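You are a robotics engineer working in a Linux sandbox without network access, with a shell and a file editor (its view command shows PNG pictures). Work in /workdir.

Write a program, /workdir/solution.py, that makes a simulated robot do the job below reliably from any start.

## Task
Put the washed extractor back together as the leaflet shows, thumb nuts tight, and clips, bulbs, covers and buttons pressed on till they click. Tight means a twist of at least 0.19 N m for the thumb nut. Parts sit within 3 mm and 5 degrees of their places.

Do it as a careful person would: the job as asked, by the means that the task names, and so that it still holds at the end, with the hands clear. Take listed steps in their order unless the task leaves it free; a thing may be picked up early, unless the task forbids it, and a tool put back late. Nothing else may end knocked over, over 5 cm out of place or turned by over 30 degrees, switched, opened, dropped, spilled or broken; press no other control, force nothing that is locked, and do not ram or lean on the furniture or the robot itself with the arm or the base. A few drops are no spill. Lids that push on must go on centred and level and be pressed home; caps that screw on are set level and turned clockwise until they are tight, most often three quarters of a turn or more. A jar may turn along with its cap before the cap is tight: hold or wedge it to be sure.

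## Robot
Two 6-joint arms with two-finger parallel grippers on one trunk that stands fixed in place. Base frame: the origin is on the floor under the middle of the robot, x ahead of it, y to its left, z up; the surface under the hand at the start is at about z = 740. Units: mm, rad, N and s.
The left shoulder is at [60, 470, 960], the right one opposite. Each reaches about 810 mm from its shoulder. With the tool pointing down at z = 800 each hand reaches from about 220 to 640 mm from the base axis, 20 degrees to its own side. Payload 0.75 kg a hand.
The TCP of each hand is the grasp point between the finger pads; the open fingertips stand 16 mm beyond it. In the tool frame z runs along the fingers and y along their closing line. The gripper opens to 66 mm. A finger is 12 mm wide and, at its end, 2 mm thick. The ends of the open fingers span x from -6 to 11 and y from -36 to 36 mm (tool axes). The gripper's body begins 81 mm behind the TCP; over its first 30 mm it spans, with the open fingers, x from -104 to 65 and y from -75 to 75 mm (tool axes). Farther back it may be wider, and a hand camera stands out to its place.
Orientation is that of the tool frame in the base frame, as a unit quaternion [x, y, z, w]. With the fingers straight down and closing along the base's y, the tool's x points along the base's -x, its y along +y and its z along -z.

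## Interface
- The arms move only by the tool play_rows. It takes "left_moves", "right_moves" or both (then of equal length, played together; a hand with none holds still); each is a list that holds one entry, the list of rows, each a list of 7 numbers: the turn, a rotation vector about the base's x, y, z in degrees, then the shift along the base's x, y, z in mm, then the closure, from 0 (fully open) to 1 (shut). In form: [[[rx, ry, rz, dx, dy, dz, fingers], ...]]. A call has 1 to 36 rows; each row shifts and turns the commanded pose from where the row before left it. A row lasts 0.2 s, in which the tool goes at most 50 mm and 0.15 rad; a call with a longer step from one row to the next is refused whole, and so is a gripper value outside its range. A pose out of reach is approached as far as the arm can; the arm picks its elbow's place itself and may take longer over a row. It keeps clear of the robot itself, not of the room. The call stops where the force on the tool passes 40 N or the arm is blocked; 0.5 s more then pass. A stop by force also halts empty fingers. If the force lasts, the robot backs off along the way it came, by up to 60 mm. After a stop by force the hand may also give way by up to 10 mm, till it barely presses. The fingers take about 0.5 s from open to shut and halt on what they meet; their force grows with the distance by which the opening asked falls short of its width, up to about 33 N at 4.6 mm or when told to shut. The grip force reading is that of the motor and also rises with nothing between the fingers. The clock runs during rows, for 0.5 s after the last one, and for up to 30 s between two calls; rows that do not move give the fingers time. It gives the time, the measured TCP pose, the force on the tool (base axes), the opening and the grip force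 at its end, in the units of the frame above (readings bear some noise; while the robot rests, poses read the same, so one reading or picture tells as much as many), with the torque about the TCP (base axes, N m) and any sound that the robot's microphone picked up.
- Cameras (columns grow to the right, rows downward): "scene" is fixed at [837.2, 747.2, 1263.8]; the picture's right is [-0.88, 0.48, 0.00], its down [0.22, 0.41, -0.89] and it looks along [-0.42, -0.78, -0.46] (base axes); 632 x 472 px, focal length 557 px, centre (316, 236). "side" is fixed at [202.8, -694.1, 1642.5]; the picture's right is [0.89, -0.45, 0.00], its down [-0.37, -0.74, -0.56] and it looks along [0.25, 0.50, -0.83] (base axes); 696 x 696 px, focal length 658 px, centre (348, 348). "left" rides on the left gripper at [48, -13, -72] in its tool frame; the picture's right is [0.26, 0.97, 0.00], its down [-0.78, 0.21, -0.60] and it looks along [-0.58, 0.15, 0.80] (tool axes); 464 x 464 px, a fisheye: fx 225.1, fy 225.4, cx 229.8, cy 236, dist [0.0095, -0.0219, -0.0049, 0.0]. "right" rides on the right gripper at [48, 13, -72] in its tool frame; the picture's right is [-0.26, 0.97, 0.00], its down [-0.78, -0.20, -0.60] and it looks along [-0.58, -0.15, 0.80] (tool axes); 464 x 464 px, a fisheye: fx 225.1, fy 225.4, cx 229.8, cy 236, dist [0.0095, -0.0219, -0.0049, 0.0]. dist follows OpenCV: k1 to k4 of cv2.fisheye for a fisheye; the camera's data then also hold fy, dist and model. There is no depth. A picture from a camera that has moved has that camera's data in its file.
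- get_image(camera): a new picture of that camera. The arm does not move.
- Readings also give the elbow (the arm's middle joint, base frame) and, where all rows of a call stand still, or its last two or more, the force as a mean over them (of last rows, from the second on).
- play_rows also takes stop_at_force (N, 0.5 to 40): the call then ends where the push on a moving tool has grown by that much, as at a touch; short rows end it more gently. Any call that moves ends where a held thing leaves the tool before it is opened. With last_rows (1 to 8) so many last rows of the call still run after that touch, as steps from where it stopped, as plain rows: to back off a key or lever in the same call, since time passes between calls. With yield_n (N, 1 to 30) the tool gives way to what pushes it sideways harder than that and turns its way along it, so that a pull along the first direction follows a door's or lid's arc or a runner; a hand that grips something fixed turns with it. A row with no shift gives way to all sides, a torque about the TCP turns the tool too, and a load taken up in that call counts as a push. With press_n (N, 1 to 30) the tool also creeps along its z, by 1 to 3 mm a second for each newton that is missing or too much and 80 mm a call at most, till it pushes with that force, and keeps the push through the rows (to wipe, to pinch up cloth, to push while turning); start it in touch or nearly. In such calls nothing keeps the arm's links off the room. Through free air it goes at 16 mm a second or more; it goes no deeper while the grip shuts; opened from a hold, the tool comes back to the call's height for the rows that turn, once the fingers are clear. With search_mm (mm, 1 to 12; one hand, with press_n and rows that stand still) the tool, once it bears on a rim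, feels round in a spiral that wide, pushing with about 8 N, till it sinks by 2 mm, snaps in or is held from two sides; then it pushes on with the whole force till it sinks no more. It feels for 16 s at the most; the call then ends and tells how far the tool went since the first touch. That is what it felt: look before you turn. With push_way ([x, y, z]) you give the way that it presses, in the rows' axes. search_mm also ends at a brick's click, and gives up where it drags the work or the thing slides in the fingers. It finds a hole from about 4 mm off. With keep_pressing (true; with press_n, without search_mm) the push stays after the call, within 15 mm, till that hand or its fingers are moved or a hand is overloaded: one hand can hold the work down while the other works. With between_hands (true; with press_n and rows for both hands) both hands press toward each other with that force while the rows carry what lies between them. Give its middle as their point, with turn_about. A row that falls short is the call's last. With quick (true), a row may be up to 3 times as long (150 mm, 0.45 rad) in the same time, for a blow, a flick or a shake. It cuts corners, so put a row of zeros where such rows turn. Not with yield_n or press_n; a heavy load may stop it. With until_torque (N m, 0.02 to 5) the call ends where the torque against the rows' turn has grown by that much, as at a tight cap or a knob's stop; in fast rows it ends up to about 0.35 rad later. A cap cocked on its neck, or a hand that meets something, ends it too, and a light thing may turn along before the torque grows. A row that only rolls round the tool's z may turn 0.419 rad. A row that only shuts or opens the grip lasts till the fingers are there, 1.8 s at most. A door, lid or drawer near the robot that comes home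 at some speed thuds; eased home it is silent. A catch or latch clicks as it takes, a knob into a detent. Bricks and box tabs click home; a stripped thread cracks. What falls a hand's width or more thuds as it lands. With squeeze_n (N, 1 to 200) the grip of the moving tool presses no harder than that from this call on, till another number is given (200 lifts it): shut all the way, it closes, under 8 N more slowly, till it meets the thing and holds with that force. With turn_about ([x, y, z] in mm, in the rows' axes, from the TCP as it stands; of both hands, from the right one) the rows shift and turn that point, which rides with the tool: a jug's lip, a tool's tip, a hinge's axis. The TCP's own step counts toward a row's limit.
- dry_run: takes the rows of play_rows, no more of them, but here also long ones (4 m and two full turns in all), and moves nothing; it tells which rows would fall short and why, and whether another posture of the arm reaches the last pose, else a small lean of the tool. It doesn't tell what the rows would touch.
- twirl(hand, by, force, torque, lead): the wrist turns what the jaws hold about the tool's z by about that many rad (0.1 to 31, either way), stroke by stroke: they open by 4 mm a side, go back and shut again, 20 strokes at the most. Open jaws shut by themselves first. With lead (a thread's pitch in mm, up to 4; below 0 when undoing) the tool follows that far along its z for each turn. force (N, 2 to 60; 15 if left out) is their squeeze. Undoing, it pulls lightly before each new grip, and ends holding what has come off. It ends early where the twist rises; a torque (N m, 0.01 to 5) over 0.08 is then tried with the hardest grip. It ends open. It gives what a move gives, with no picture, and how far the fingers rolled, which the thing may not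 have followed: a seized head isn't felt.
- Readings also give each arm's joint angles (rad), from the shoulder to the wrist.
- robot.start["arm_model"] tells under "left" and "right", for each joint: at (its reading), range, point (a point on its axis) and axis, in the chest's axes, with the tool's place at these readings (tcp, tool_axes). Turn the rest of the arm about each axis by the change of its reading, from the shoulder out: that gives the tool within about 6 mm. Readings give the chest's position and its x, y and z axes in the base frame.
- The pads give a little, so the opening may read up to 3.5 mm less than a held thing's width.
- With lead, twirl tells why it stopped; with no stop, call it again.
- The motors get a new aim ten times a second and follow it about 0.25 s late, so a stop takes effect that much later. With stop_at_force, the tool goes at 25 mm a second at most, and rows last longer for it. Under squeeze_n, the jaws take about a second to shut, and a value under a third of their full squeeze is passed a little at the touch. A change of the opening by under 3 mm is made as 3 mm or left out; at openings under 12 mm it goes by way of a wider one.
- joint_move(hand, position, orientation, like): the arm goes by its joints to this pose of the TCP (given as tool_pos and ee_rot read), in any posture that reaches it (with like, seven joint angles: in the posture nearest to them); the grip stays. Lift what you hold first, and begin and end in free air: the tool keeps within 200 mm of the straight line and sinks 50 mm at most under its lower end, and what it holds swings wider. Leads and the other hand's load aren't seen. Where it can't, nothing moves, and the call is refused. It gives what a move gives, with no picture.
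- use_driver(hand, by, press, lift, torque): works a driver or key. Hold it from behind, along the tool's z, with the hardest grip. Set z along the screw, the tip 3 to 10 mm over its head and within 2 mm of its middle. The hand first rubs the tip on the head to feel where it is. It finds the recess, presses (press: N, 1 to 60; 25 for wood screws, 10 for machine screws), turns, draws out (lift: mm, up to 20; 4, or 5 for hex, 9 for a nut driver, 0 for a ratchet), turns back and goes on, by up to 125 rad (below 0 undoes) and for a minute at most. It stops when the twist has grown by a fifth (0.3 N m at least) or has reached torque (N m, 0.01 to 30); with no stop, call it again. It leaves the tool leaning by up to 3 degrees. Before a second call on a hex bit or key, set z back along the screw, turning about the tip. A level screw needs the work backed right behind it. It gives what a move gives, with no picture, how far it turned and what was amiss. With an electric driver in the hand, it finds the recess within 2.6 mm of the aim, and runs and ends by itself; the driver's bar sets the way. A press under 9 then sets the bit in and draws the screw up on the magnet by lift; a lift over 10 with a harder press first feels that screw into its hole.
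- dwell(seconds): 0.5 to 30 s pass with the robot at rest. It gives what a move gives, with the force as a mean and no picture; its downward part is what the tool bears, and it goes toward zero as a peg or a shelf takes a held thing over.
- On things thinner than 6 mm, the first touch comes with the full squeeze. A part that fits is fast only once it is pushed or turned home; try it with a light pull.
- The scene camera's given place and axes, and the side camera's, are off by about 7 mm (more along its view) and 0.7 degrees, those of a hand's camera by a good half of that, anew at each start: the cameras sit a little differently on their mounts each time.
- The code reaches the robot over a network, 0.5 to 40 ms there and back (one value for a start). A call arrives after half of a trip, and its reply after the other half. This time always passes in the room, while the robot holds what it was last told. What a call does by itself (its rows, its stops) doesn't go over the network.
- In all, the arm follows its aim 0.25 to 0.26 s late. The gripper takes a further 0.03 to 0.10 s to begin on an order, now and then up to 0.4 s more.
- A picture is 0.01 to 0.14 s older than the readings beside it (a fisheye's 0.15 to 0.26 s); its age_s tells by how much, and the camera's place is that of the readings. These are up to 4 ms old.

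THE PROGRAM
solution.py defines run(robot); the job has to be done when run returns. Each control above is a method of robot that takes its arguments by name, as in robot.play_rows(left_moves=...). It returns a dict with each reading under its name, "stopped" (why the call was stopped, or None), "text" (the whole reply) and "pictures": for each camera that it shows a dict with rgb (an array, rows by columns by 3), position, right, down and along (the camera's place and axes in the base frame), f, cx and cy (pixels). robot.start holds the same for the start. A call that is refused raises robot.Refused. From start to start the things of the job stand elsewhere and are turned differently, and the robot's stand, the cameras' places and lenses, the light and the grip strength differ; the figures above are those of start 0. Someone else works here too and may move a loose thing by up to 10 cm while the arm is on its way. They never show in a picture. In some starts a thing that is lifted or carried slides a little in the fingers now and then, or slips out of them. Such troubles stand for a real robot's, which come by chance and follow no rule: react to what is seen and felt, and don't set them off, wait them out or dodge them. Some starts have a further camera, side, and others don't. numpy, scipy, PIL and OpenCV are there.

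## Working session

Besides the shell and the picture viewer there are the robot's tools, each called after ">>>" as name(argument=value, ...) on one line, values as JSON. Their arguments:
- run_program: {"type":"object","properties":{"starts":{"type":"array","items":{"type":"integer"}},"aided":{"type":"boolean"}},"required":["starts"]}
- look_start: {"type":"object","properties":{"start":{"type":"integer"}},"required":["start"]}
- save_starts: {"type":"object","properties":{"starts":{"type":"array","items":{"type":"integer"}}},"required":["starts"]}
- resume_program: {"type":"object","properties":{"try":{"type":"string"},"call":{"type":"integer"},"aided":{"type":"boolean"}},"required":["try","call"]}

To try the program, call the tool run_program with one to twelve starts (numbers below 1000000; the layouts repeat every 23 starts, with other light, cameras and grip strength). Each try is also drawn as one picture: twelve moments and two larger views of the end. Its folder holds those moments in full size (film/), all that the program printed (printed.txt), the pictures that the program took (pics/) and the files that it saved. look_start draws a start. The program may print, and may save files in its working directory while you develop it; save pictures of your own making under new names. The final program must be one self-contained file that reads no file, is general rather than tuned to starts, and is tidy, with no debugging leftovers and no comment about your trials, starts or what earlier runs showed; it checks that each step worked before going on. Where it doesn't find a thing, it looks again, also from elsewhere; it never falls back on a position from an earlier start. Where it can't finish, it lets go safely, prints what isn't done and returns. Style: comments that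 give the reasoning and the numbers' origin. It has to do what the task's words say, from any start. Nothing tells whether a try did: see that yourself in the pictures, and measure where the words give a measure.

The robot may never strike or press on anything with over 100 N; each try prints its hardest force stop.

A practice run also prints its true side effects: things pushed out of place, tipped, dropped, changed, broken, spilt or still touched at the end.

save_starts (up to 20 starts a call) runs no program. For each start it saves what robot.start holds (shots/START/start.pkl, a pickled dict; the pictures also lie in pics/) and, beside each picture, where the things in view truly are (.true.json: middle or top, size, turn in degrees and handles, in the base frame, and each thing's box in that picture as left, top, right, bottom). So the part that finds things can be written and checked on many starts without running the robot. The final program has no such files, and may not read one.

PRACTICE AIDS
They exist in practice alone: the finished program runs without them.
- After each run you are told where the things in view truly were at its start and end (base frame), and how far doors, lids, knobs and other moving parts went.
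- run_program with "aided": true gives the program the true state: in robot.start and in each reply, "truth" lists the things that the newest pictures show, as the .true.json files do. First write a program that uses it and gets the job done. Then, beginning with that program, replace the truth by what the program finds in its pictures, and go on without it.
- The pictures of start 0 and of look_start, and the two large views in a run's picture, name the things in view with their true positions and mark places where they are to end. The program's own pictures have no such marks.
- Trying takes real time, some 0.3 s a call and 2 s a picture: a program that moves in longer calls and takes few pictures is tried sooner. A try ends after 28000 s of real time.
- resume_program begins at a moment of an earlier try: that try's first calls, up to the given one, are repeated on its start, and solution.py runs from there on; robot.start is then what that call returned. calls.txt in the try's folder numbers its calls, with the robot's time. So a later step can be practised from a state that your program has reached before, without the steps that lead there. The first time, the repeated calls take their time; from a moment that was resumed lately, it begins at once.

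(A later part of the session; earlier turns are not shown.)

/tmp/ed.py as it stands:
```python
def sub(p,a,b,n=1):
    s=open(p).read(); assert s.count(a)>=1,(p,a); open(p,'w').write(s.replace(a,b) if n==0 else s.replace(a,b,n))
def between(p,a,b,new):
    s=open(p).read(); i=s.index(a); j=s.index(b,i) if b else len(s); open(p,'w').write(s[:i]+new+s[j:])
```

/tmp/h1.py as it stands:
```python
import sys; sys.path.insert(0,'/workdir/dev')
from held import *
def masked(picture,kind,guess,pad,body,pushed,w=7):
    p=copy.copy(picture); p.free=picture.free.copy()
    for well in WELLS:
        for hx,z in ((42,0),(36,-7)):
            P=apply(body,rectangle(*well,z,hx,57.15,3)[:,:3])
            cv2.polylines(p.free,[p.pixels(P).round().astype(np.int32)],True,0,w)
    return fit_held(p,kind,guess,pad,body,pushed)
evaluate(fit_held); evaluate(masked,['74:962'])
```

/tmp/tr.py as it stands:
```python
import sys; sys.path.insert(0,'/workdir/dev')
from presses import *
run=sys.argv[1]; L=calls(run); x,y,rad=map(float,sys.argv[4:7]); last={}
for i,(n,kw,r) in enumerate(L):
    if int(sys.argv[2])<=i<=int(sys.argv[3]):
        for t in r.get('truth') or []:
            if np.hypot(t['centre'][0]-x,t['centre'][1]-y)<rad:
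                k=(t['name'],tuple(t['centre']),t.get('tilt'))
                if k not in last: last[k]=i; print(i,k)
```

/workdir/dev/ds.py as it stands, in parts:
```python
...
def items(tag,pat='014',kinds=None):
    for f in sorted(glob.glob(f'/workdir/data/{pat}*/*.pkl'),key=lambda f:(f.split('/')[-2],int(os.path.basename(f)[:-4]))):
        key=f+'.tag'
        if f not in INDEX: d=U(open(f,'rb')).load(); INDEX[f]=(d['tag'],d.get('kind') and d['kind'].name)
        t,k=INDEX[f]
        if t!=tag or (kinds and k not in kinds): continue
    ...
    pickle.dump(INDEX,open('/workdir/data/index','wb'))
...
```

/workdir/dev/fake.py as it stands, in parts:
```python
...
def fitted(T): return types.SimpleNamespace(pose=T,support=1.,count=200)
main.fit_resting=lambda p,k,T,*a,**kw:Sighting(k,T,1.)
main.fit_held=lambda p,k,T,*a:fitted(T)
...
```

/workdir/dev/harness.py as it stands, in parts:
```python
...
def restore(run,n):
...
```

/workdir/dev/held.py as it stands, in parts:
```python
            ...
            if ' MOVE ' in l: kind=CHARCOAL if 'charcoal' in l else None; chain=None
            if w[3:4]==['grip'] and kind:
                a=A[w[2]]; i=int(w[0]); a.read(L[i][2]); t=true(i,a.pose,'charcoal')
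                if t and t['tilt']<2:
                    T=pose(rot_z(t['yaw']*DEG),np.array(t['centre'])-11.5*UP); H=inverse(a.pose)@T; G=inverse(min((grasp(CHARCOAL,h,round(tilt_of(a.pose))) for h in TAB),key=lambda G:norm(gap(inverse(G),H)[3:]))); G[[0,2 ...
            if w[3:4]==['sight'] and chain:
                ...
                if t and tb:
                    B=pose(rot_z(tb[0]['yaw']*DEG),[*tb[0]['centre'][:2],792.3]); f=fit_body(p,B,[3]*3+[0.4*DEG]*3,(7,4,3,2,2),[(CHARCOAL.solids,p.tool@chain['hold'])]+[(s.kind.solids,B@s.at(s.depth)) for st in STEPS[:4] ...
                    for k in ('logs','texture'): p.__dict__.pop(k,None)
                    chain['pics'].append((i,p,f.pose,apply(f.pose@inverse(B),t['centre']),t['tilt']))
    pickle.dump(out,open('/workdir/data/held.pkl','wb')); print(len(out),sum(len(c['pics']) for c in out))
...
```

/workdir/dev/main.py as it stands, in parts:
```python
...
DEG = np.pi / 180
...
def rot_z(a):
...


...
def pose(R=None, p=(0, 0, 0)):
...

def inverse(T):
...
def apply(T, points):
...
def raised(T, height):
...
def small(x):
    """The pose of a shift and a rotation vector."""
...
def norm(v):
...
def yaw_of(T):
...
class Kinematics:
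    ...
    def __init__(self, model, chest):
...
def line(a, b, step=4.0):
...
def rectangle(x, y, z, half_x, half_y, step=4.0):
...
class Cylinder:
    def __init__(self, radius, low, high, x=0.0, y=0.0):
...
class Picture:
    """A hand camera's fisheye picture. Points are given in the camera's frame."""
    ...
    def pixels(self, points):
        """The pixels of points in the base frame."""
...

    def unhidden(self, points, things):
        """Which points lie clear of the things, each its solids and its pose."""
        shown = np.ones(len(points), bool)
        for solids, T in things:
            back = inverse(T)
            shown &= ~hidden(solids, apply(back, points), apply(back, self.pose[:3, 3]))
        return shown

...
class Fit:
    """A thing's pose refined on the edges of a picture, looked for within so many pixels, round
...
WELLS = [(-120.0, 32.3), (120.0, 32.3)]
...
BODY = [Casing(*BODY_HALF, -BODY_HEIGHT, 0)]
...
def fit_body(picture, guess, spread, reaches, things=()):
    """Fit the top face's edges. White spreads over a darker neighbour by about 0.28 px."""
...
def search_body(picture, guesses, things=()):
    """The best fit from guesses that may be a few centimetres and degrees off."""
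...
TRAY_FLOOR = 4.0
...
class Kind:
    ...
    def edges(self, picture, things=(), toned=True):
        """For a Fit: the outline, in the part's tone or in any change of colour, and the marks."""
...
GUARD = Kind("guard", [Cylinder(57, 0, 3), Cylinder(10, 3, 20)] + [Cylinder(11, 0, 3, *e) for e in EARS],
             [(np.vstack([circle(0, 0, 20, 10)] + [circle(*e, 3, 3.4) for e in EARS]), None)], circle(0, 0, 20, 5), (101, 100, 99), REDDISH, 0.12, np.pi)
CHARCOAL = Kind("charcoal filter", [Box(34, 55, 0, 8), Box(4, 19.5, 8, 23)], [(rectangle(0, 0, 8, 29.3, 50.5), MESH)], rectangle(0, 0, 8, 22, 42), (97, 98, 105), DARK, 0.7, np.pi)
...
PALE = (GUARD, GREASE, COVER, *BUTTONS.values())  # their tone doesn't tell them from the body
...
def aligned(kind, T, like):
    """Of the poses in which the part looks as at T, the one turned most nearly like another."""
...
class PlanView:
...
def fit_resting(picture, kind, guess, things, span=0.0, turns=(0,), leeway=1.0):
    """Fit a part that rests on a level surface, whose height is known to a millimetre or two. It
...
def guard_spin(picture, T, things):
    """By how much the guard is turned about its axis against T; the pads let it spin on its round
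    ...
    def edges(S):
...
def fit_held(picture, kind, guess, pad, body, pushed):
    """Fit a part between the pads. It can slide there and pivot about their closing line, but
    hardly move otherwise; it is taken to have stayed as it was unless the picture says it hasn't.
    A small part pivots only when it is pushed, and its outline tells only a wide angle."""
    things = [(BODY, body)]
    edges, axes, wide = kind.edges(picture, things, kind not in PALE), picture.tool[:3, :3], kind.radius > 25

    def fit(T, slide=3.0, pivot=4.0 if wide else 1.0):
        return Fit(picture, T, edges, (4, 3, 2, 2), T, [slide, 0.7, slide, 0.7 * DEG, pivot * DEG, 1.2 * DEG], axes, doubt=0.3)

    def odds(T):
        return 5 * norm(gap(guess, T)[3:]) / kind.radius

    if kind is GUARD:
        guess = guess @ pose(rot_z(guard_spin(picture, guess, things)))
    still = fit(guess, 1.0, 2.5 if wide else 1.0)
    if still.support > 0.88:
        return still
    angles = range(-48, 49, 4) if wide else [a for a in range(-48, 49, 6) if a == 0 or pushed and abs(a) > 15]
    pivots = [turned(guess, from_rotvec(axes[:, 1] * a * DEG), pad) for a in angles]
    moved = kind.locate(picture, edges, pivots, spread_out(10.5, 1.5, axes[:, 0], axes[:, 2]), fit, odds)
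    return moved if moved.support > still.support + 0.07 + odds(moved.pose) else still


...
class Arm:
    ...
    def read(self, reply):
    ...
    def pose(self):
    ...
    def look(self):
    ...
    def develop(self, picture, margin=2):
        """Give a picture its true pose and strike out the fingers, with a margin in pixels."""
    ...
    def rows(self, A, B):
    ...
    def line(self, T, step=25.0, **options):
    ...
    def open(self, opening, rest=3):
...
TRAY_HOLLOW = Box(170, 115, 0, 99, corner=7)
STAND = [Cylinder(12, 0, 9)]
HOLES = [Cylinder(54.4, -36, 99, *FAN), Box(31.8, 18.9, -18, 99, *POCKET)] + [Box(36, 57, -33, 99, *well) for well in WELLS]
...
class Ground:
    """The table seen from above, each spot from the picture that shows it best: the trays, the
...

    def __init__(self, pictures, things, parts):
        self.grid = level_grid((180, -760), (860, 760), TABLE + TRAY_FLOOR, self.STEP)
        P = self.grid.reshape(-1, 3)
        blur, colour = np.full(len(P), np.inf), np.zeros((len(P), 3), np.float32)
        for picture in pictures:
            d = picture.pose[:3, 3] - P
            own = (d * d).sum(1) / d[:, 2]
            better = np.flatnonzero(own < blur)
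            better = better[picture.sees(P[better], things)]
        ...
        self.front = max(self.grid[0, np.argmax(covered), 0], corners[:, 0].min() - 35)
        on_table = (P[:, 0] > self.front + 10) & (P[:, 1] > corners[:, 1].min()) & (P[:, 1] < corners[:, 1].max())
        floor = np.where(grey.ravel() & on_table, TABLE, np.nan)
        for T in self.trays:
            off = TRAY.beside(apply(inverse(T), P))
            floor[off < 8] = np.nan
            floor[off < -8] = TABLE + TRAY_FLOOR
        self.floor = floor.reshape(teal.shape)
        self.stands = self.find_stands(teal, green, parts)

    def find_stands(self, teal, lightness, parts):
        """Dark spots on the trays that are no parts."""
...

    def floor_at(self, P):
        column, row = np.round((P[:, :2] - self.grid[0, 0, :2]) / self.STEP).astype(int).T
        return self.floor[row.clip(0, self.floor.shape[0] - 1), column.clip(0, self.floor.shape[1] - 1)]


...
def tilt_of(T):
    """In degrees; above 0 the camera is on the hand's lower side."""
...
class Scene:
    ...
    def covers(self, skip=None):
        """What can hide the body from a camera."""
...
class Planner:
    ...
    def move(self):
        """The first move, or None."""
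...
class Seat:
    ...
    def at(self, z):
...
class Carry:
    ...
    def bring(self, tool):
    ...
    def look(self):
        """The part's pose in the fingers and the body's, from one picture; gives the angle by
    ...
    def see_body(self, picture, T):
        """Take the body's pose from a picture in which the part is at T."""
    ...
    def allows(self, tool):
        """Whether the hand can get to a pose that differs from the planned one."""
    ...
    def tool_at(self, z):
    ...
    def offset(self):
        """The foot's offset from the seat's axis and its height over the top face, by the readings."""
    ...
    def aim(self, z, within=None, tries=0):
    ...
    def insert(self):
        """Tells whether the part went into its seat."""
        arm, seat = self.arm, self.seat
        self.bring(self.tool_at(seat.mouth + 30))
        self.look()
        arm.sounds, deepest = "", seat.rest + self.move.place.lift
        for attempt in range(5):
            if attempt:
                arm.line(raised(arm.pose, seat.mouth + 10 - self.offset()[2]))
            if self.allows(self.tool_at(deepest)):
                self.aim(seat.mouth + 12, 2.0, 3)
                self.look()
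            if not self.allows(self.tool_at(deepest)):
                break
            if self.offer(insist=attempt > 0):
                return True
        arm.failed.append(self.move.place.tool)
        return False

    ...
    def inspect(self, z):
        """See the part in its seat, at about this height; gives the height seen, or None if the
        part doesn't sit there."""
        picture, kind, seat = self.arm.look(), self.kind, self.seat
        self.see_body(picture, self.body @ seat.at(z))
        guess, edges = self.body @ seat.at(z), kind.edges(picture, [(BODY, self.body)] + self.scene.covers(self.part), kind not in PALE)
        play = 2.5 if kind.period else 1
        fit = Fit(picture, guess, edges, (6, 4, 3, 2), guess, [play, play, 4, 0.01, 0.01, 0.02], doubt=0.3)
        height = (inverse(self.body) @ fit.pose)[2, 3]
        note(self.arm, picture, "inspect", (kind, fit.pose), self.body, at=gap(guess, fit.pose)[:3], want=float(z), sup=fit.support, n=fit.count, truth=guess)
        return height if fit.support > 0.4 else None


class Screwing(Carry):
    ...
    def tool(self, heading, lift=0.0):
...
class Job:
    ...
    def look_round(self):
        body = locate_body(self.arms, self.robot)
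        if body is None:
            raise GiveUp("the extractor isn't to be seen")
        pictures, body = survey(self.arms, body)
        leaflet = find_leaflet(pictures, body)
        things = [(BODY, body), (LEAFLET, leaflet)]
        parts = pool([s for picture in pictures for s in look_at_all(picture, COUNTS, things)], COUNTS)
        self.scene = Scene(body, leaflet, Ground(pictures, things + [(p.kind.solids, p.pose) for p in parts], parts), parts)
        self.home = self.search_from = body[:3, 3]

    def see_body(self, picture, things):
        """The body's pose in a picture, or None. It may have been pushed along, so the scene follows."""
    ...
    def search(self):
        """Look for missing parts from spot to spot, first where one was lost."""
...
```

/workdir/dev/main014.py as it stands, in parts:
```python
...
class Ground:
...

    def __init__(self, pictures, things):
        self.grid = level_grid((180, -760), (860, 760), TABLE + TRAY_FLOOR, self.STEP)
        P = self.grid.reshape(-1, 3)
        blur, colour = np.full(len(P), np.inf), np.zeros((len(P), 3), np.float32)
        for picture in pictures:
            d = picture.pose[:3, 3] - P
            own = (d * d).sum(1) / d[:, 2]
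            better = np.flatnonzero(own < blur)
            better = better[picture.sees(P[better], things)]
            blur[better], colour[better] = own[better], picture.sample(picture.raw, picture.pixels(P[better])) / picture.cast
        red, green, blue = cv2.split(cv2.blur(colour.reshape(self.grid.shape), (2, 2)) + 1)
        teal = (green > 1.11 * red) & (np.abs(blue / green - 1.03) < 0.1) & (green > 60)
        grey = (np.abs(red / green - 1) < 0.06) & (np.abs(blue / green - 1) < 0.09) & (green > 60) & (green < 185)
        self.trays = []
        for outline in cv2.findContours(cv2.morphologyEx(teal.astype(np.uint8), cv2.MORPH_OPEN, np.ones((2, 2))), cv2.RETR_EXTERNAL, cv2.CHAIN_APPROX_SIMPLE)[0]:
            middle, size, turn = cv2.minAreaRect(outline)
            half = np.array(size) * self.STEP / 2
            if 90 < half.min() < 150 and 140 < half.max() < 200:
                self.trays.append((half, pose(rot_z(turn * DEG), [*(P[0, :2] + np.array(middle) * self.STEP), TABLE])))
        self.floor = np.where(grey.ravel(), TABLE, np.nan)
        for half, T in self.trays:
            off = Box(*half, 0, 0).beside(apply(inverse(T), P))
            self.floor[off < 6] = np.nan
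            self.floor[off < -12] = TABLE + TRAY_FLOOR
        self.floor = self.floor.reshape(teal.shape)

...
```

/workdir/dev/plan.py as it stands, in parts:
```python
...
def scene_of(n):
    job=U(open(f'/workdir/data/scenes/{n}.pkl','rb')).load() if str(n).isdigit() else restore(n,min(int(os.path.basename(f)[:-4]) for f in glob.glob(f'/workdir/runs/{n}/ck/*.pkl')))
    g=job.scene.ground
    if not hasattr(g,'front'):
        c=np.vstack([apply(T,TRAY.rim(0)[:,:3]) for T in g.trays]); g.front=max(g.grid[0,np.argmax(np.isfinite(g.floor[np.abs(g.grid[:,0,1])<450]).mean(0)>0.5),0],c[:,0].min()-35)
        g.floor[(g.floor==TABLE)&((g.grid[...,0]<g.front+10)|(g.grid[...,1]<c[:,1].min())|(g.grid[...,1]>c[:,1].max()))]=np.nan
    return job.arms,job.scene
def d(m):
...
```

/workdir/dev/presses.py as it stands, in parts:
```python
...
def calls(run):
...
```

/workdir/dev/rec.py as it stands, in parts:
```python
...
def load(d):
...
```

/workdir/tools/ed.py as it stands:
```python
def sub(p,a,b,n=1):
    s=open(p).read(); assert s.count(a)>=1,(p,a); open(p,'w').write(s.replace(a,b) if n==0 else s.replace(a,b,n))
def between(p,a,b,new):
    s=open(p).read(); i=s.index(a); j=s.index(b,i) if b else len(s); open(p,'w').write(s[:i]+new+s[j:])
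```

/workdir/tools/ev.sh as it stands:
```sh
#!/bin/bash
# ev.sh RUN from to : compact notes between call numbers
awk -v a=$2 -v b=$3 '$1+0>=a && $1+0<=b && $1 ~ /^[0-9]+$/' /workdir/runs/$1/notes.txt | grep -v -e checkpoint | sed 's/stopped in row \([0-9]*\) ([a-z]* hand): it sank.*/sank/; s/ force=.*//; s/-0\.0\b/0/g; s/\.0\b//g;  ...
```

```bash
cd /workdir && python3 - <<'E'
import sys; sys.path.insert(0,'tools')
from ed import *
sub('dev/held.py',"""apply(f.pose@inverse(B),t['centre']),t['tilt']))""","""apply(f.pose@inverse(B),t['centre']),t['tilt'])); p.true=np.array(t['centre']); p.bsup=f.support""")
E
python3 dev/held.py build 016 017; cat > /tmp/h2.py <<'E'
import sys; sys.path.insert(0,'/workdir/dev')
from held import *
for c in pickle.load(open('/workdir/data/held.pkl','rb')):
    if c['name'][9:] not in ('87:880','87:916','85:1236','76:906','70:1071','80:977'): continue
    hold=c['hold']; s=[]
    for i,p,body,centre,tilt in c['pics'][:4]:
        fit=fit_held(p,CHARCOAL,p.tool@hold,apply(p.tool,PAD),body,False); hold=inverse(p.tool)@fit.pose; R=body[:3,:3].T
        s.append(f"{i}@{centre[2]-11.5-body[2,3]:.0f} rigid{(R@(apply(p.tool@c['hold'],(0,0,11.5))-p.true))[1]:.1f} fit{(R@(apply(fit.pose,(0,0,11.5))-p.true))[1]:.1f} body{(R@(centre-p.true))[1]:.1f}/{p.bsup:.2f} |")
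    print(c['name'][9:],*s)
E
python3 /tmp/h2.py; bash tools/ev.sh 017_start87 880 902 | cut -c1-120
```

```text
56 268
70:1071 1075@39 rigid-1.6 fit-2.7 body0.3/0.85 | 1078@13 rigid-1.3 fit-2.4 body0.8/0.95 | 1084@-3 rigid-1.5 fit-7.9 body-2.1/0.93 | 1089@13 rigid-1.1 fit-6.6 body1.3/0.87 |
76:906 910@33 rigid-7.6 fit-3.2 body-2.2/1.00 | 913@11 rigid-7.7 fit-3.1 body0.9/0.65 | 922@-5 rigid-7.7 fit-2.9 body-2.3/0.96 | 929@-31 rigid-7.3 fit-2.8 body-2.0/0.93 |
80:977 981@36 rigid-0.4 fit-3.2 body-1.5/0.94 | 985@11 rigid0.4 fit-2.2 body-2.7/1.00 | 992@-6 rigid0.3 fit-2.6 body-2.7/0.91 | 998@-31 rigid0.4 fit-4.0 body0.8/0.79 |
85:1236 1240@32 rigid-1.2 fit-5.8 body-5.5/0.66 | 1243@14 rigid-1.0 fit-5.8 body-1.2/0.73 | 1250@-6 rigid-0.9 fit-7.3 body-0.9/0.62 | 1256@-32 rigid-0.9 fit-7.7 body-0.3/0.56 |
87:880 884@36 rigid0.1 fit6.0 body5.6/0.86 | 887@8 rigid-0.2 fit5.9 body1.0/0.56 | 893@-7 rigid0.6 fit5.6 body0.2/0.62 | 900@-32 rigid0.8 fit5.1 body0.3/0.53 |
87:916 920@36 rigid2.4 fit9.7 body5.6/0.64 | 925@9 rigid2.7 fit10.0 body3.5/0.59 | 933@-10 rigid2.4 fit9.7 body0.9/0.59 | 939@-32 rigid2.7 fit10.1 body0.9/0.55 |
880 r grip off=[0.2 -0.3 0.4 0.2 -0.1 -0.1] missed=0.39 width=6.80 want=8
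884 r sight charcoal held=0.68 slid=[-0.5 -0.2 -0.6 -0.1 -0.2 0.1] w=6.80
884 - body sup=0.98 n=81 off=[0.6 -0.3 -0.5 0.4 -0.1 0.2]
887 r sight charcoal held=0.67 slid=[-0.1 0.1 -0.2 -0.1 0.3 0.1] w=6.80
887 - body sup=1.00 n=80 off=[-0.2 -0.8 0.3 0 -0.1 -0.3]
889 r offered at=[0.6 0.1 2.7] bias=[0 0 0]
890 lower[0 -0.5 -2.7][0.4 -1.1 -7.5]
893 r sight charcoal held=0.66 slid=[1.3 -0.2 -0.7 -0.2 -2.4 0.1] w=6.80
893 - body sup=0.96 n=92 off=[-0.3 -1.2 0 0.3 0 -0.1]
894 lower[-0.6 1 -9.4][-0.1 -1.5 -16][-0.1 1 -24.9][-0.9 1.2 -30.1][-0.5 1.2 -31.4]
900 r sight charcoal held=0.70 slid=[0.7 0.1 0.1 -0.2 -1.1 0.4] w=6.80
900 - body sup=0.96 n=80 off=[-0.2 0.4 -0.9 0.3 -0.5 -0.1]
```

```bash
cd /workdir && python3 - <<'E'
import sys; sys.path.insert(0,'tools')
from ed import *
sub('dev/held.py',"            if w[3:4]==['grip'] and kind:","            if w[3:4]==['find']: found=int(w[0])\n            if w[3:4]==['grip'] and kind:")
sub('dev/held.py',"H=inverse(a.pose)@T;","a.read(L[found-1][2]); T=aligned(CHARCOAL,fit_resting(a.develop(Picture(L[found][2]['pictures'][a.name])),CHARCOAL,T,[],12,(0,),3).pose,T); a.read(L[i][2]); cks=sorted(int(os.path.basename(f)[:-4]) for f in glob.glob(d+'/ck/*.pkl')); last=restore(run,max(c for c in cks if c<=i)).scene.body; H=inverse(a.pose)@T;")
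sub('dev/held.py',"f=fit_body(p,B,[3]*3+[0.4*DEG]*3,(7,4,3,2,2),[(CHARCOAL.solids,p.tool@chain['hold'])]+[(s.kind.solids,B@s.at(s.depth)) for st in STEPS[:4] for s in st])","f=fit_body(p,last,[3]*3+[0.4*DEG]*3,(7,4,3,2,2),[(CHARCOAL.solids,p.tool@chain['hold'])]+[(s.kind.solids,last@s.at(s.depth)) for st in STEPS[:4] for s in st]); last=last@small(gap(last,f.pose)*[.5,.5,0,0,0,.5])\n                    if norm(last[:2,3]-B[:2,3])>12 or f.support<.75: continue\n                    B=pose(rot_z(yaw_of(last)),B[:3,3]) if 0 else B")
E
python3 dev/held.py build 016 017; python3 /tmp/h1.py
```

```text
56 242
7 bad 46:1093 59:1278 59:1363 66:1398 70:1071 74:962 80:977
  z 22..60 46 median [-0.1  0.2  0.3] p70 [1.1 0.6 0.6] p92 [1.9 1.1 0.8]
  z 7..22 63 median [-0.1  0.3  0.2] p70 [1.8 0.8 0.6] p92 [6.1 3.4 3.3]
  z -15..7 77 median [-0.4  1.  -0.2] p70 [1.7 1.7 0.9] p92 [6.6 5.  4.1]
  z -50..-15 56 median [-1.1  1.3  0.9] p70 [1.9 1.7 1.4] p92 [2.6 3.  4.4]
74:962 966@34:[0.3 0.6 0/0 0.65] 969@12:[0.9 1.4 1/0 0.82] 973@-5:[-2.0 4.5 1/1 0.93] 977@5:[-1.7 6.9 8/1 0.73] 987@0:[0.3 0.2 1/1 0.81] 998@-16:[-3.8 2.4 23/19 0.50] 1005@8:[-1.3 0.9 18/18 0.56] 1016@-11:[-4.1 0.9 19/18 0.57] 1025@-14:[-2.8 0.9 21/20 0.61] 1032@15:[-2.3 0.4 22/21 0.64] 1037@-1:[-2.7 0.6 21/21 0.44] 1047@-12:[-4.5 0.1 
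8 bad 59:1363 63:1122 66:1398 71:1193 74:962 80:977 90:898 91:1025
  z 22..60 46 median [-0.2  0.2  0.3] p70 [1.1 0.5 0.6] p92 [1.7 1.  0.9]
  z 7..22 63 median [-0.6  0.5  0.3] p70 [1.6 1.  1.1] p92 [2.3 2.7 3.7]
  z -15..7 77 median [-0.7  1.7  0.4] p70 [1.6 2.2 1. ] p92 [3.  4.6 2.9]
  z -50..-15 56 median [-0.9  1.4  1.1] p70 [1.6 2.3 1.5] p92 [2.5 3.7 3.6]
```

```bash
cd /workdir && sed -i 's/^evaluate(fit_held); evaluate(masked.*/evaluate(masked,"59:1363 63:1122 66:1398 71:1193 80:977 90:898 91:1025 70:1071".split())/' /tmp/h1.py && python3 /tmp/h1.py | head -8 | cut -c1-300
```

```text
59:1363 1367@22:[-0.8 2.2 2/1 0.77] 1371@7:[-1.3 2.2 0/3 0.60] 1378@-8:[-1.0 3.2 4/0 0.65] 1386@-33:[-0.6 3.0 0/0 0.55]
63:1122 1126@21:[0.2 0.6 1/1 0.56] 1131@9:[0.2 7.8 6/1 0.69] 1140@-18:[-1.3 9.4 4/3 0.63] 1149@-32:[-1.6 7.3 4/0 0.60]
66:1398 1402@31:[2.0 0.1 0/0 0.56] 1405@10:[2.1 -0.1 0/0 0.60] 1409@-7:[-1.4 4.0 1/1 0.96] 1426@16:[-0.5 0.5 2/2 0.60] 1435@-14:[-1.4 2.5 2/4 0.92] 1442@-33:[0.7 2.2 2/0 0.53] 1447@10:[4.0 0.3 0/1 0.73] 1453@-2:[3.3 0.9 1/2 0.65] 1459@-4:[2.1 2.2 2/4 0.52] 1465@6:[3.0 0.5 3/4 0.71] 1474@-13:[-1.3 1.
70:1071 1075@38:[-1.0 0.8 1/1 0.73] 1078@12:[-1.1 0.4 1/1 0.67] 1084@-3:[-1.4 1.5 3/4 0.66] 1089@12:[-0.9 2.1 1/2 0.79] 1097@-0:[-0.7 2.9 1/0 0.84] 1105@-31:[-1.8 2.4 2/0 0.56]
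71:1193 1197@31:[-1.0 4.2 1/1 0.61] 1201@7:[-0.8 0.0 11/1 0.66] 1210@-6:[-2.1 1.7 1/0 1.00] 1217@-32:[0.4 0.1 0/0 0.55]
80:977 981@35:[-1.5 -0.3 2/0 0.65] 985@11:[0.2 0.5 0/1 0.69] 992@-6:[0.3 1.7 2/1 0.66] 998@-32:[-2.4 0.7 1/0 0.62] 1003@13:[-2.3 1.0 5/4 0.39] 1013@-4:[-1.3 0.6 5/4 0.48] 1017@13:[-1.4 0.5 1/0 0.77] 1024@-6:[-0.4 2.2 0/0 0.78] 1029@13:[-1.9 2.3 5/6 0.39] 1039@-6:[-5.3 -6.6 8/7 0.50] 1044@12:[0.4 -8.
90:898 902@36:[1.0 0.3 1/0 0.65] 906@13:[-0.0 7.3 17/1 0.69] 917@-6:[-2.5 5.1 1/1 0.82] 923@-32:[0.8 1.0 1/1 0.64]
91:1025 1029@38:[-1.0 0.4 1/1 0.74] 1032@11:[-0.7 -0.5 1/1 0.64] 1038@-12:[-3.4 2.8 4/0 0.64] 1044@-33:[-2.9 3.0 1/0 0.62]
```

```bash
cd /workdir && grep -h -c "" /dev/null; for f in runs/01[4-7]_start*/notes.txt; do r=$(echo $f | cut -d/ -f2); grep -n -i "slipped out\|left the tool\|leaves the tool\|thud" $f | cut -d: -f2- | cut -c1-130 | sed "s/^/$r /"; done | head -40
```

```text
0
014_start12 268 t399    > stopped in row 4 (left hand): the held thing left the tool
014_start14 215 t378    > stopped in row 4 (right hand): the held thing left the tool
014_start14 441 t682    > stopped in row 3 (right hand): the held thing left the tool
014_start14 492 t761    > the right: [2.1, 4.9, -5.3] | stopped in row 5 (right hand): the held thing left the tool
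014_start14 493 t762 - SETBACK  why=the bulb slipped out
014_start16 224 t346    > heard: thud, thud
014_start19 231 t389    > stopped in row 4 (right hand): the held thing left the tool
014_start20 262 t390    > stopped in row 4 (right hand): the held thing left the tool
014_start21 232 t368    > stopped in row 4 (right hand): the held thing left the tool
014_start22 1466 t2864    > heard: thud, thud
015_start12 702 t1017    > stopped in row 6 (left hand): the held thing left the tool
015_start12 709 t1025    > stopped in row 5 (left hand): the held thing left the tool
015_start12 716 t1033    > stopped in row 4 (left hand): the held thing left the tool
015_start12 723 t1041    > stopped in row 4 (left hand): the held thing left the tool
015_start12 729 t1049    > stopped in row 3 (left hand): the held thing left the tool
015_start12 736 t1057    > stopped in row 1 (left hand): the held thing left the tool
015_start12 1139 t1575    > stopped in row 8 (right hand): the held thing left the tool
015_start12 1145 t1583    > stopped in row 8 (right hand): the held thing left the tool
015_start22 1480 t2263    > heard: thud, thud
015_start22 1788 t2663    > stopped in row 1 (right hand): the held thing left the tool
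015_start4 813 t1249    > stopped in row 11 (left hand): the held thing left the tool
015_start4 827 t1271    > stopped in row 11 (left hand): the held thing left the tool
015_start4 841 t1293    > stopped in row 11 (left hand): the held thing left the tool
015_start4 848 t1304    > stopped in row 11 (left hand): the held thing left the tool
015_start4 862 t1325    > stopped in row 8 (left hand): the held thing left the tool
015_start4 868 t1334    > stopped in row 7 (left hand): the held thing left the tool
015_start4 888 t1359    > stopped in row 3 (left hand): the held thing left the tool
015_start4 895 t1367    > stopped in row 3 (left hand): the held thing left the tool
015_start4 909 t1385    > stopped in row 6 (left hand): the held thing left the tool
015_start4 916 t1394    > stopped in row 3 (left hand): the held thing left the tool
015_start4 923 t1402    > stopped in row 3 (left hand): the held thing left the tool
015_start4 944 t1428    > stopped in row 5 (left hand): the held thing left the tool
016_start54 1458 t2072    > stopped in row 1 (right hand): the held thing left the tool
016_start59 457 t653    > stopped in row 3 (left hand): the held thing left the tool
016_start59 457 t653 - SETBACK  why=the thumb nut slipped out
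016_start59 639 t957    > stopped in row 7 (left hand): the held thing left the tool
016_start59 689 t1016    > stopped in row 7 (left hand): the held thing left the tool
016_start59 1432 t1995    > stopped in row 11 (right hand): the held thing left the tool
016_start59 1433 t1997 - SETBACK  why=the grease filter slipped out
016_start60 106 t158    > stopped in row 3 (left hand): the held thing left the tool
```

```bash
cd /workdir && for f in runs/01[6-7]_start*/notes.txt; do r=$(echo $f | cut -d/ -f2); awk -v r=$r '/ grip  off/{g=$2} /slipped out/{print r,$1,"grip at",g,"now",$2,$0}' $f | sed 's/[0-9]* t[0-9]* - SETBACK  why=//' ; done; bash tools/ev.sh 016_start59 1425 1445 | grep -v body | cut -c1-140; echo; for f in runs/01[6-7]_start*/notes.txt; do r=$(echo $f | cut -d/ -f2); echo -n "$r:$(grep -c 'has moved\|where it was' $f) "; done
```

```text
016_start59 457 grip at t651 now t653 the thumb nut slipped out
016_start59 1433 grip at t1991 now t1997 the grease filter slipped out
016_start60 106 grip at t156 now t158 the impeller slipped out
016_start66 748 grip at t1012 now t1017 the thumb nut slipped out
017_start80 425 grip at t624 now t625 the thumb nut slipped out
017_start84 148 grip at t207 now t208 the thumb nut slipped out
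1425 r find grease merit=1.00 moved=[0.1 0.3 0.7 -0.2 0 0.1]
1430 r grip off=[-3.6 0.5 -2.1 -0.6 -0.4 0.2] missed=3.51 width=6.70 want=8
1432 > stopped in row 11 (right hand): the held thing left the tool
1433 - SETBACK why=the grease slipped out
1436 r search found=[]
1440 l search found=[]
1444 r search found=[]

016_start46:2 016_start52:1 016_start54:1 016_start55:2 016_start56:0 016_start58:0 016_start59:1 016_start60:0 016_start63:0 016_start65:0 016_start66:5 016_start68:3 017_start70:1 017_start71:1 017_start72:1 017_start73:2 017_start74:2 017_start76:0 017_start80:1 017_start84:1 017_start85:4 017_start87:1 017_start90:0 017_start91:0 
```

```bash
cd /workdir && python3 /tmp/tr.py 016_start59 1428 1500 480 -250 600 | grep grease | head -8; bash tools/ev.sh 016_start59 1444 1600 | grep -v "body\|found=\[\]" | head -8 | cut -c1-160; echo; python3 /tmp/tr.py 016_start66 744 800 480 0 900 | grep nut | head -8;  bash tools/ev.sh 016_start66 742 790 | grep -v body | head -14| cut -c1-160; ls runs/016_start59/o | awk -F_ '$1>=1430 && $1<=1450' | tr '\n' ' '
```

```text
1428 ('grease filter', (461.0, 181.0, 796.0), 0)
1428 ('grease filter', (620.0, -325.0, 755.0), 0)
1430 ('grease filter', (621.0, -325.0, 756.0), 0)
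1431 ('grease filter', (620.0, -325.0, 775.0), 1)
1432 ('grease filter', (502.0, -142.0, 789.0), 35)
1530 FAILED no grease is in sight and in reach
1530 r MOVE clip at=[524.8 -180.5 743.9] tilts=[0 -0.2] cost=24.61 to=seat
1534 r find clip merit=0.83 moved=[0 0 0 0 0 0]
1537 r find clip merit=0.65 moved=[0.2 0.3 0 0 -0.1 0]
1542 r grip off=[1 6 0.1 0 0.6 -0.5] missed=3.33 width=14.60 want=15.60
1546 r sight clip held=0.79 slid=[1.4 -0.1 -3.5 0.1 -10.3 0] w=14.60
1551 r sight clip held=0.75 slid=[0.1 0 -0.2 0.1 -0.2 0] w=14.60
1556 r offered at=[1.6 -1.3 11.5] bias=[0 0 0]

744 ('thumb nut', (514.0, 320.0, 751.0), 0)
744 ('thumb nut', (577.0, -52.0, 781.0), 0)
744 ('thumb nut', (314.0, -285.0, 747.0), 0)
745 ('thumb nut', (315.0, -283.0, 748.0), 0)
746 ('thumb nut', (314.0, -285.0, 771.0), 0)
747 ('thumb nut', (186.0, 204.0, 19.0), 158)
748 ('thumb nut', (333.0, 671.0, 13.0), 90)
749 ('thumb nut', (350.0, 745.0, 13.0), 90)
745 r grip off=[-0.9 2 0.7 -0.2 0.2 -0.1] missed=1.46 width=23.40 want=24.60
747 > heard: thud | stopped in row 5 (right hand): the held thing left the tool
748 - SETBACK why=the nut slipped out
751 r search found=[]
755 l search found=[]
759 r search found=[]
763 l search found=[]
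767 r search found=[]
771 l search found=[]
774 l search found=[]
778 r search found=[]
782 l search found=[]
786 r search found=[]
789 r search found=[]
1436_search.jpg 1440_search.jpg 1444_search.jpg 1448_search.jpg 
```

```bash
cd /workdir && cat > /tmp/sl.py <<'E'
import sys; sys.path.insert(0,'/workdir/dev')
from presses import *
for run,n,s in (('016_start66',747,'right'),('016_start59',1432,'right'),('016_start59',457,'left'),('016_start60',106,'left'),('017_start80',425,None),('017_start84',148,None)):
    L=calls(run); s=s or ('left' if 'left_moves' in L[n][1] else 'right'); print(run,n)
    for i in range(n-2,n+1):
        k,kw,r=L[i]; rows=kw.get(s+'_moves',[[]])[0]
        print('  ',i,k,r['time_s'],np.round(r[s+'_tool_pos']),r[s+'_width'],r[s+'_grip_force'],len(rows),[np.round(x[3:6]).astype(int).tolist() for x in rows[:6]] if i==n else '', r['stopped'])
    if run=='016_start66': print(restore(run,min(int(os.path.basename(f)[:-4]) for f in glob.glob(f'/workdir/runs/{run}/ck/*.pkl'))).scene.ground.trays[0][:3,3], tilt_of(pose(Rotation.from_quat(L[n-1][2][s+'_ee_rot']).as_matrix())))
E
python3 /tmp/sl.py | cut -c1-220; ls runs/016_start66/o | awk -F_ '$1>=735 && $1<=752' | tr '\n' ' '
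```

```text
016_start66 747
   745 play_rows 1011.6 [ 316. -292.  759.] 23.4 32.8 4  None
   746 play_rows 1012.7 [ 314. -293.  781.] 23.4 33.1 3  None
   747 play_rows 1014.7 [ 351. -249.  876.] 0.0 26.0 14 [[-2, 1, 31], [-1, 1, 31], [-1, 1, 31], [25, 25, -3], [25, 26, 1], [24, 26, 1]] stopped in row 5 (right hand): the held thing left the tool; the commanded pose is n
[507.1 290.4 740. ] 12.34608157570548
016_start59 1432
   1430 play_rows 1991.0 [ 625. -328.  773.] 6.7 32.5 4  None
   1431 play_rows 1992.1 [ 624. -329.  798.] 6.7 33.0 3  None
   1432 play_rows 1995.3 [500. -98. 881.] 0.0 25.1 14 [[-1, 0, 28], [-1, 0, 28], [-1, 0, 28], [-12, 34, -18], [-12, 32, 0], [-14, 31, 0]] stopped in row 11 (right hand): the held thing left the tool; the commanded pose i
016_start59 457
   455 play_rows 649.9 [522. 358. 762.] 38.6 0.1 2  None
   456 play_rows 651.4 [522. 358. 762.] 23.3 33.0 4  None
   457 play_rows 653.3 [522. 358. 788.] 0.0 25.6 3 [[9, -2, 25], [0, 0, 13], [0, 0, 0]] stopped in row 3 (left hand): the held thing left the tool; the commanded pose is now the measured one
016_start60 106
   104 play_rows 154.7 [344. 274. 764.] 36.0 0.0 2  None
   105 play_rows 156.2 [343. 274. 764.] 20.4 33.2 4  None
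   106 play_rows 157.9 [345. 273. 792.] 0.0 26.4 3 [[7, -5, 20], [0, 0, 13], [0, 0, 0]] stopped in row 3 (left hand): the held thing left the tool; the commanded pose is now the measured one
017_start80 425
   423 play_rows 621.9 [ 456. -228.  765.] 38.7 0.0 4  None
   424 play_rows 623.5 [ 457. -228.  765.] 23.8 31.2 4  None
   425 play_rows 625.3 [ 457. -227.  791.] 0.0 24.8 3 [[0, 0, 20], [0, 0, 14], [0, 0, 0]] stopped in row 3 (right hand): the held thing left the tool; the commanded pose is now the measured one
017_start84 148
   146 play_rows 205.1 [ 462. -339.  764.] 39.0 0.1 4  None
   147 play_rows 206.7 [ 461. -339.  764.] 23.4 33.2 4  None
   148 play_rows 208.5 [ 459. -339.  786.] 0.0 25.9 3 [[3, 1, 20], [3, 1, 15], [0, 0, 0]] stopped in row 3 (right hand): the held thing left the tool; the commanded pose is now the measured one
0737_find.jpg 0740_find.jpg 0751_search.jpg 
```

```bash
cd /workdir && python3 - <<'E'
import sys; sys.path.insert(0,'tools')
from ed import *
# stands
between('src/65_scene.py','''        self.stands = self.find_stands(teal, green, parts)
''','''    def floor_at(self, P):''','''        self.stands = [apply(T, (-49 * np.sign(T[0, 0]), -88 * np.sign(T[0, 0] * T[1, 3]), TRAY_FLOOR)) for T in self.trays]

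''')
sub('src/65_scene.py','def __init__(self, pictures, things, parts):','def __init__(self, pictures, things):')
sub('src/65_scene.py','STAND = [Cylinder(12, 0, 9)]','STAND = [Cylinder(14, 0, 9)]  # each tray has one, fixed near the rim that faces the body')
sub('src/90_job.py','Ground(pictures, things + [(p.kind.solids, p.pose) for p in parts], parts)','Ground(pictures, things + [(p.kind.solids, p.pose) for p in parts])')
# guard
sub('src/80_carry.py','''        guess, edges = self.body @ seat.at(z), kind.edges(picture, [(BODY, self.body)] + self.scene.covers(self.part), kind not in PALE)
        play = 2.5 if kind.period else 1
        fit = Fit(picture, guess, edges, (6, 4, 3, 2), guess, [play, play, 4, 0.01, 0.01, 0.02], doubt=0.3)
''','''        guess, things = self.body @ seat.at(z), [(BODY, self.body)] + self.scene.covers(self.part)
        play = 2.5 if kind.period else 1
        fit = Fit(picture, guess, kind.edges(picture, things, kind not in PALE), (6, 4, 3, 2), guess, [play, play, 4, 0.01, 0.01, 0.02], doubt=0.3)
        askew = kind is GUARD and abs(guard_spin(picture, guess, things)) > 6 * DEG  # its ears then lie beside the studs
''')
sub('src/80_carry.py','return height if fit.support > 0.4 else None','return height if fit.support > 0.4 and not askew else None')
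# charcoal
sub('src/35_parts.py','''    things = [(BODY, body)]
    edges, axes''','''    things = [(BODY, body)]
    if kind is CHARCOAL:  # a dark well's rim and ledge look just like its outline
        picture = picture.without([apply(body, rectangle(*well, z, half, 57.15)[:, :3]) for well in WELLS for z, half in ((0, 42), (-7, 36))])
    edges, axes''')
sub('src/20_picture.py','''    def unhidden(self, points, things):''','''    def without(self, loops):
        """A copy with some closed lines of the base frame struck out."""
        rest = copy.copy(self)
        rest.free = cv2.polylines(self.free.copy(), [self.pixels(P).round().astype(np.int32) for P in loops], True, 0, 7)
        return rest

    def unhidden(self, points, things):''')
sub('src/80_carry.py','''        self.bring(self.tool_at(seat.mouth + 30))
        self.look()
        arm.sounds, deepest = "", seat.rest + self.move.place.lift
        for attempt in range(5):
            if attempt:
                arm.line(raised(arm.pose, seat.mouth + 10 - self.offset()[2]))
            if self.allows(self.tool_at(deepest)):
                self.aim(seat.mouth + 12, 2.0, 3)
                self.look()
''','''        self.bring(self.tool_at(seat.mouth + 30))
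        arm.sounds, deepest = "", seat.rest + self.move.place.lift
        for attempt in range(5):
            if attempt:
                arm.line(raised(arm.pose, seat.mouth + 30 - self.offset()[2]))
            self.look()
            if self.allows(self.tool_at(deepest)):
                self.aim(seat.mouth + 12, 2.0, 3)
                if self.kind is CHARCOAL:  # so near the well, too little of it can be told from the rim
                    self.see_body(arm.look(), arm.pose @ self.hold)
                else:
                    self.look()
''')
E
sed -n '/def between/,$p' tools/ed.py; grep -n -A6 "self.stands = " src/65_scene.py; cat >> dev/fake.py <<'E'
E
sed -i 's/^main.fit_held=.*/&\nmain.guard_spin=lambda *a:0./' dev/fake.py; bash tools/build.sh; grep -n "Ground(" dev/*.py | grep -v main.py
```

```text
def between(p,a,b,new):
    s=open(p).read(); i=s.index(a); j=s.index(b,i) if b else len(s); open(p,'w').write(s[:i]+new+s[j:])
78:        self.stands = [apply(T, (-49 * np.sign(T[0, 0]), -88 * np.sign(T[0, 0] * T[1, 3]), TRAY_FLOOR)) for T in self.trays]
79-
80-    def floor_at(self, P):
81-        column, row = np.round((P[:, :2] - self.grid[0, 0, :2]) / self.STEP).astype(int).T
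82-        return self.floor[row.clip(0, self.floor.shape[0] - 1), column.clip(0, self.floor.shape[1] - 1)]
83-
84-
dev/det.py:7:    leaf=find_leaflet(pics,body); things=[(BODY,body),(LEAFLET,leaf)]; t1=time.time(); g=Ground(pics,things); t2=time.time()
dev/main014.py:1712:        self.scene = Scene(body, leaflet, Ground(pictures, things))
dev/maps.py:7:    F=U(open(f,'rb')).load().scene.loose if os.path.exists(f) else pool([s for p in pics for s in look_at_all(p,COUNTS,things)],COUNTS); g=Ground(pics,things+[(s.kind.solids,s.pose) for s in F],F)
```

```bash
cd /workdir && cat > /tmp/g1.py <<'E'
import sys; sys.path.insert(0,'/workdir/dev')
from presses import *
o=[]; st=[]
for d in sorted(glob.glob('/workdir/runs/01[67]_*')):
    run=os.path.basename(d); L=load(run); cks=sorted(int(os.path.basename(f)[:-4]) for f in glob.glob(d+'/ck/*.pkl'))
    for l in open(d+'/notes.txt'):
        w=l.split()
        if w[3:5]==['inspect','guard']:
            i=int(w[0]); job=restore(run,max(c for c in cks if c<=i)); sc=job.scene; a=[a for a in job.arms if a.name[0]==w[2]][0]; a.read(L[i-1][2]); p=a.develop(Picture(L[i][2]['pictures'][a.name]))
            B=search_body(p,[sc.body],[(GUARD.solids,sc.body@GUARD_SEAT.at(0))]).pose
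            o.append(f"{run[9:]}:{guard_spin(p,B@GUARD_SEAT.at(0),[(BODY,B)])/DEG:.0f}"); break
    g=sc.ground; new=[apply(T, (-49 * np.sign(T[0, 0]), -88 * np.sign(T[0, 0] * T[1, 3]), TRAY_FLOOR)) for T in g.trays]
    st+=[round(min([norm(s-n) for s in g.stands]+[99])) for n in new]
print(*o); print(st)
E
python3 /tmp/g1.py; sed -i "s/^    return job.arms,job.scene/    g.stands=[apply(T,(-49*np.sign(T[0,0]),-88*np.sign(T[0,0]*T[1,3]),TRAY_FLOOR)) for T in g.trays]\n&/" dev/plan.py; sed -i 's/^main.fit_resting=/Arm.develop=lambda s,p,*a:p\n&/' dev/fake.py; cat tools/fakeall.sh; time bash tools/fakeall.sh 2>&1 | cut -c1-200
```

```text
46:-0 52:1 54:-0 55:-0 56:0 58:0 59:1 60:-1 63:-1 65:-0 66:0 68:-1 70:0 71:1 72:-0 73:14 74:0 76:-0 80:-0 84:1 85:-0 87:0 90:0 91:-0
[5, 3, 2, 99, 2, 3, 2, 3, 99, 3, 2, 4, 3, 2, 2, 5, 4, 4, 3, 3, 99, 2, 99, 2, 2, 2, 5, 2, 5, 2, 3, 2, 2, 5, 99, 3, 1, 4, 4, 3, 99, 4, 2, 4, 99, 3, 4, 2]
cd /workdir; (python3 dev/fake.py 0 1 2 3 4 5 6 7 8 9 10 11 > /tmp/fa.txt 2>&1 &  python3 dev/fake.py 12 13 14 15 16 17 18 19 20 21 22 > /tmp/fb.txt 2>&1; wait); cat /tmp/fa.txt /tmp/fb.txt | paste - - - | sed -E 's/[ \t]+/ /g; s/short 0//g; s/END \[\] sim [0-9]+//'
0  cpu 23  26 moves greas:l-35/-35c225
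1  cpu 17  23 moves sweep36/75
2  cpu 18  24 moves sweep40/60
3  cpu 14  24 moves 
4  cpu 19  26 moves SLIDE[-84 11 0] SLIDE[76 -10 0] SLIDE[43 -5 0]
5  cpu 19  25 moves 
6  cpu 20  24 moves sweep40/75 SLIDE[-69 9 0] SLIDE[64 -8 0] SLIDE[31 -4 0]
7  cpu 24  29 moves 
8  cpu 19  26 moves SLIDE[-34 -20 0] SLIDE[30 17 0]
9  cpu 34  30 moves SLIDE[-111 29 0] SLIDE[103 -27 0] SLIDE[65 -17 0] SLIDE[28 -7 0]
10  cpu 21  26 moves SLIDE[-111 -29 0] SLIDE[107 28 0] SLIDE[83 22 0] SLIDE[58 15 0] SLIDE[35 9 0]
11  cpu 17  23 moves 
12  cpu 17  23 moves sweep32/75 SLIDE[-85 0 0] clip:r40/40c242 SLIDE[76 -0 0] SLIDE[37 -0 0]
13  cpu 19  27 moves SLIDE[-70 0 0] SLIDE[65 -0 0] SLIDE[31 -0 0]
14  cpu 24  27 moves SLIDE[-54 -7 0] SLIDE[51 6 0] SLIDE[24 3 0]
15  cpu 15  23 moves SLIDE[-54 -7 0] SLIDE[46 6 0]
16  cpu 17  25 moves sweep32/75 SLIDE[-99 -13 0] SLIDE[94 12 0] SLIDE[60 8 0] SLIDE[26 3 0]
17  cpu 26  29 moves SLIDE[-114 15 0] SLIDE[106 -14 0] SLIDE[73 -9 0] SLIDE[39 -5 0]
18  cpu 21  24 moves 
19  cpu 30  28 moves SLIDE[-70 0 0] green:r40/40c243 SLIDE[63 0 0] SLIDE[36 0 0]
20  cpu 20  25 moves sweep32/75 SLIDE[-114 15 0] SLIDE[108 -14 0] SLIDE[67 -8 0] SLIDE[25 -3 0]
21  cpu 15  24 moves 
22  cpu 45  28 moves impel:l36/36>c466 SLIDE[-99 13 0] greas:l48/48>c330 greas:r36/36c208 SLIDE[94 -12 0] SLIDE[61 -8 0] SLIDE[28 -3 0]
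real	4m8.395s
user	8m0.666s
sys	0m0.611s
```

```bash
cd /workdir && cat > /tmp/mv.py <<'E'
import sys; sys.path.insert(0,'/workdir/dev')
from presses import *
import re
sh=np.array([[60,470],[60,-470]])
for d in sorted(glob.glob('/workdir/runs/01[5-7]_*')):
    run=os.path.basename(d); lines=open(d+'/notes.txt').read().split('\n'); seen=set(); o=[]; last=None; tried=set()
    for k,l in enumerate(lines):
        m=re.search(r' MOVE (.*) at=\[(\S+) (\S+)',l)
        if m: last=(m[1],np.array([float(m[2]),float(m[3])]))
        if ' grip  ' in l and last: tried.add(last[0])
        if ('has moved' in l or "where it was" in l) and last[0] not in tried:
            nx=[re.search(r' MOVE '+last[0]+r' at=\[(\S+) (\S+)',x) or re.search(r"found=\[\('"+last[0]+r"', \[(\S+), (\S+),",x) for x in lines[k+1:k+12]]; nx=[x for x in nx if x]
            if nx:
                p=np.array([float(nx[0][1]),float(nx[0][2])]); o.append(f"{last[0][:9]} {(p-last[1]).round().astype(int)} r{np.linalg.norm(sh-last[1],axis=1).min():.0f}>{np.linalg.norm(sh-p,axis=1).min():.0f}")
    if o: print(run[9:],*o,end=' | ')
print()
from plan import scene_of
import collections; D=collections.defaultdict(list); rng=np.random.default_rng(0)
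for n in range(23):
    arms,sc=scene_of(n)
    for p in sc.loose:
        a=rng.uniform(0,7,400); q=p.pose[:2,3]+rng.uniform(50,100,400)[:,None]*np.c_[np.cos(a),np.sin(a)]
        r=np.linalg.norm(q[:,None]-sh,axis=2).min(1); D[p.kind.name].append([np.linalg.norm(sh-p.pose[:2,3],axis=1).min(),(r>690).mean(),(r>720).mean(),(r>745).mean()])
for k,v in D.items(): v=np.array(v); print(f'{k:16} rmax {v[:,0].max():.0f} P>690 {v[:,1].mean():.3f} >720 {v[:,2].mean():.3f} >745 {v[:,3].mean():.3f}')
E
python3 /tmp/mv.py
```

```text
3 impeller [ -7 -51] r339>362 | 8 guard [36 50] r331>376 | 9 green but [-6 20] r499>479 | 46 charcoal  [-67 -26] r521>452 | 55 thumb nut [-118  201] r559>421 | 59 thumb nut [16 75] r509>551 | 70 clip [173 334] r456>461 | 72 grease fi [-17  62] r515>503 | 80 thumb nut [-53  48] r420>359 | 84 impeller [ 25 -60] r339>387 | 85 thumb nut [27 44] r482>496 | 87 thumb nut [-102   40] r429>337 | 
impeller         rmax 442 P>690 0.000 >720 0.000 >745 0.000
lamp cover       rmax 522 P>690 0.000 >720 0.000 >745 0.000
thumb nut        rmax 610 P>690 0.001 >720 0.000 >745 0.000
clip             rmax 711 P>690 0.028 >720 0.015 >745 0.010
red button       rmax 615 P>690 0.004 >720 0.000 >745 0.000
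yellow button    rmax 565 P>690 0.000 >720 0.000 >745 0.000
grease filter    rmax 700 P>690 0.048 >720 0.018 >745 0.008
green button     rmax 713 P>690 0.072 >720 0.046 >745 0.029
bulb             rmax 721 P>690 0.117 >720 0.073 >745 0.042
charcoal filter  rmax 656 P>690 0.022 >720 0.004 >745 0.001
guard            rmax 440 P>690 0.000 >720 0.000 >745 0.000
grease cup       rmax 650 P>690 0.018 >720 0.007 >745 0.000
```

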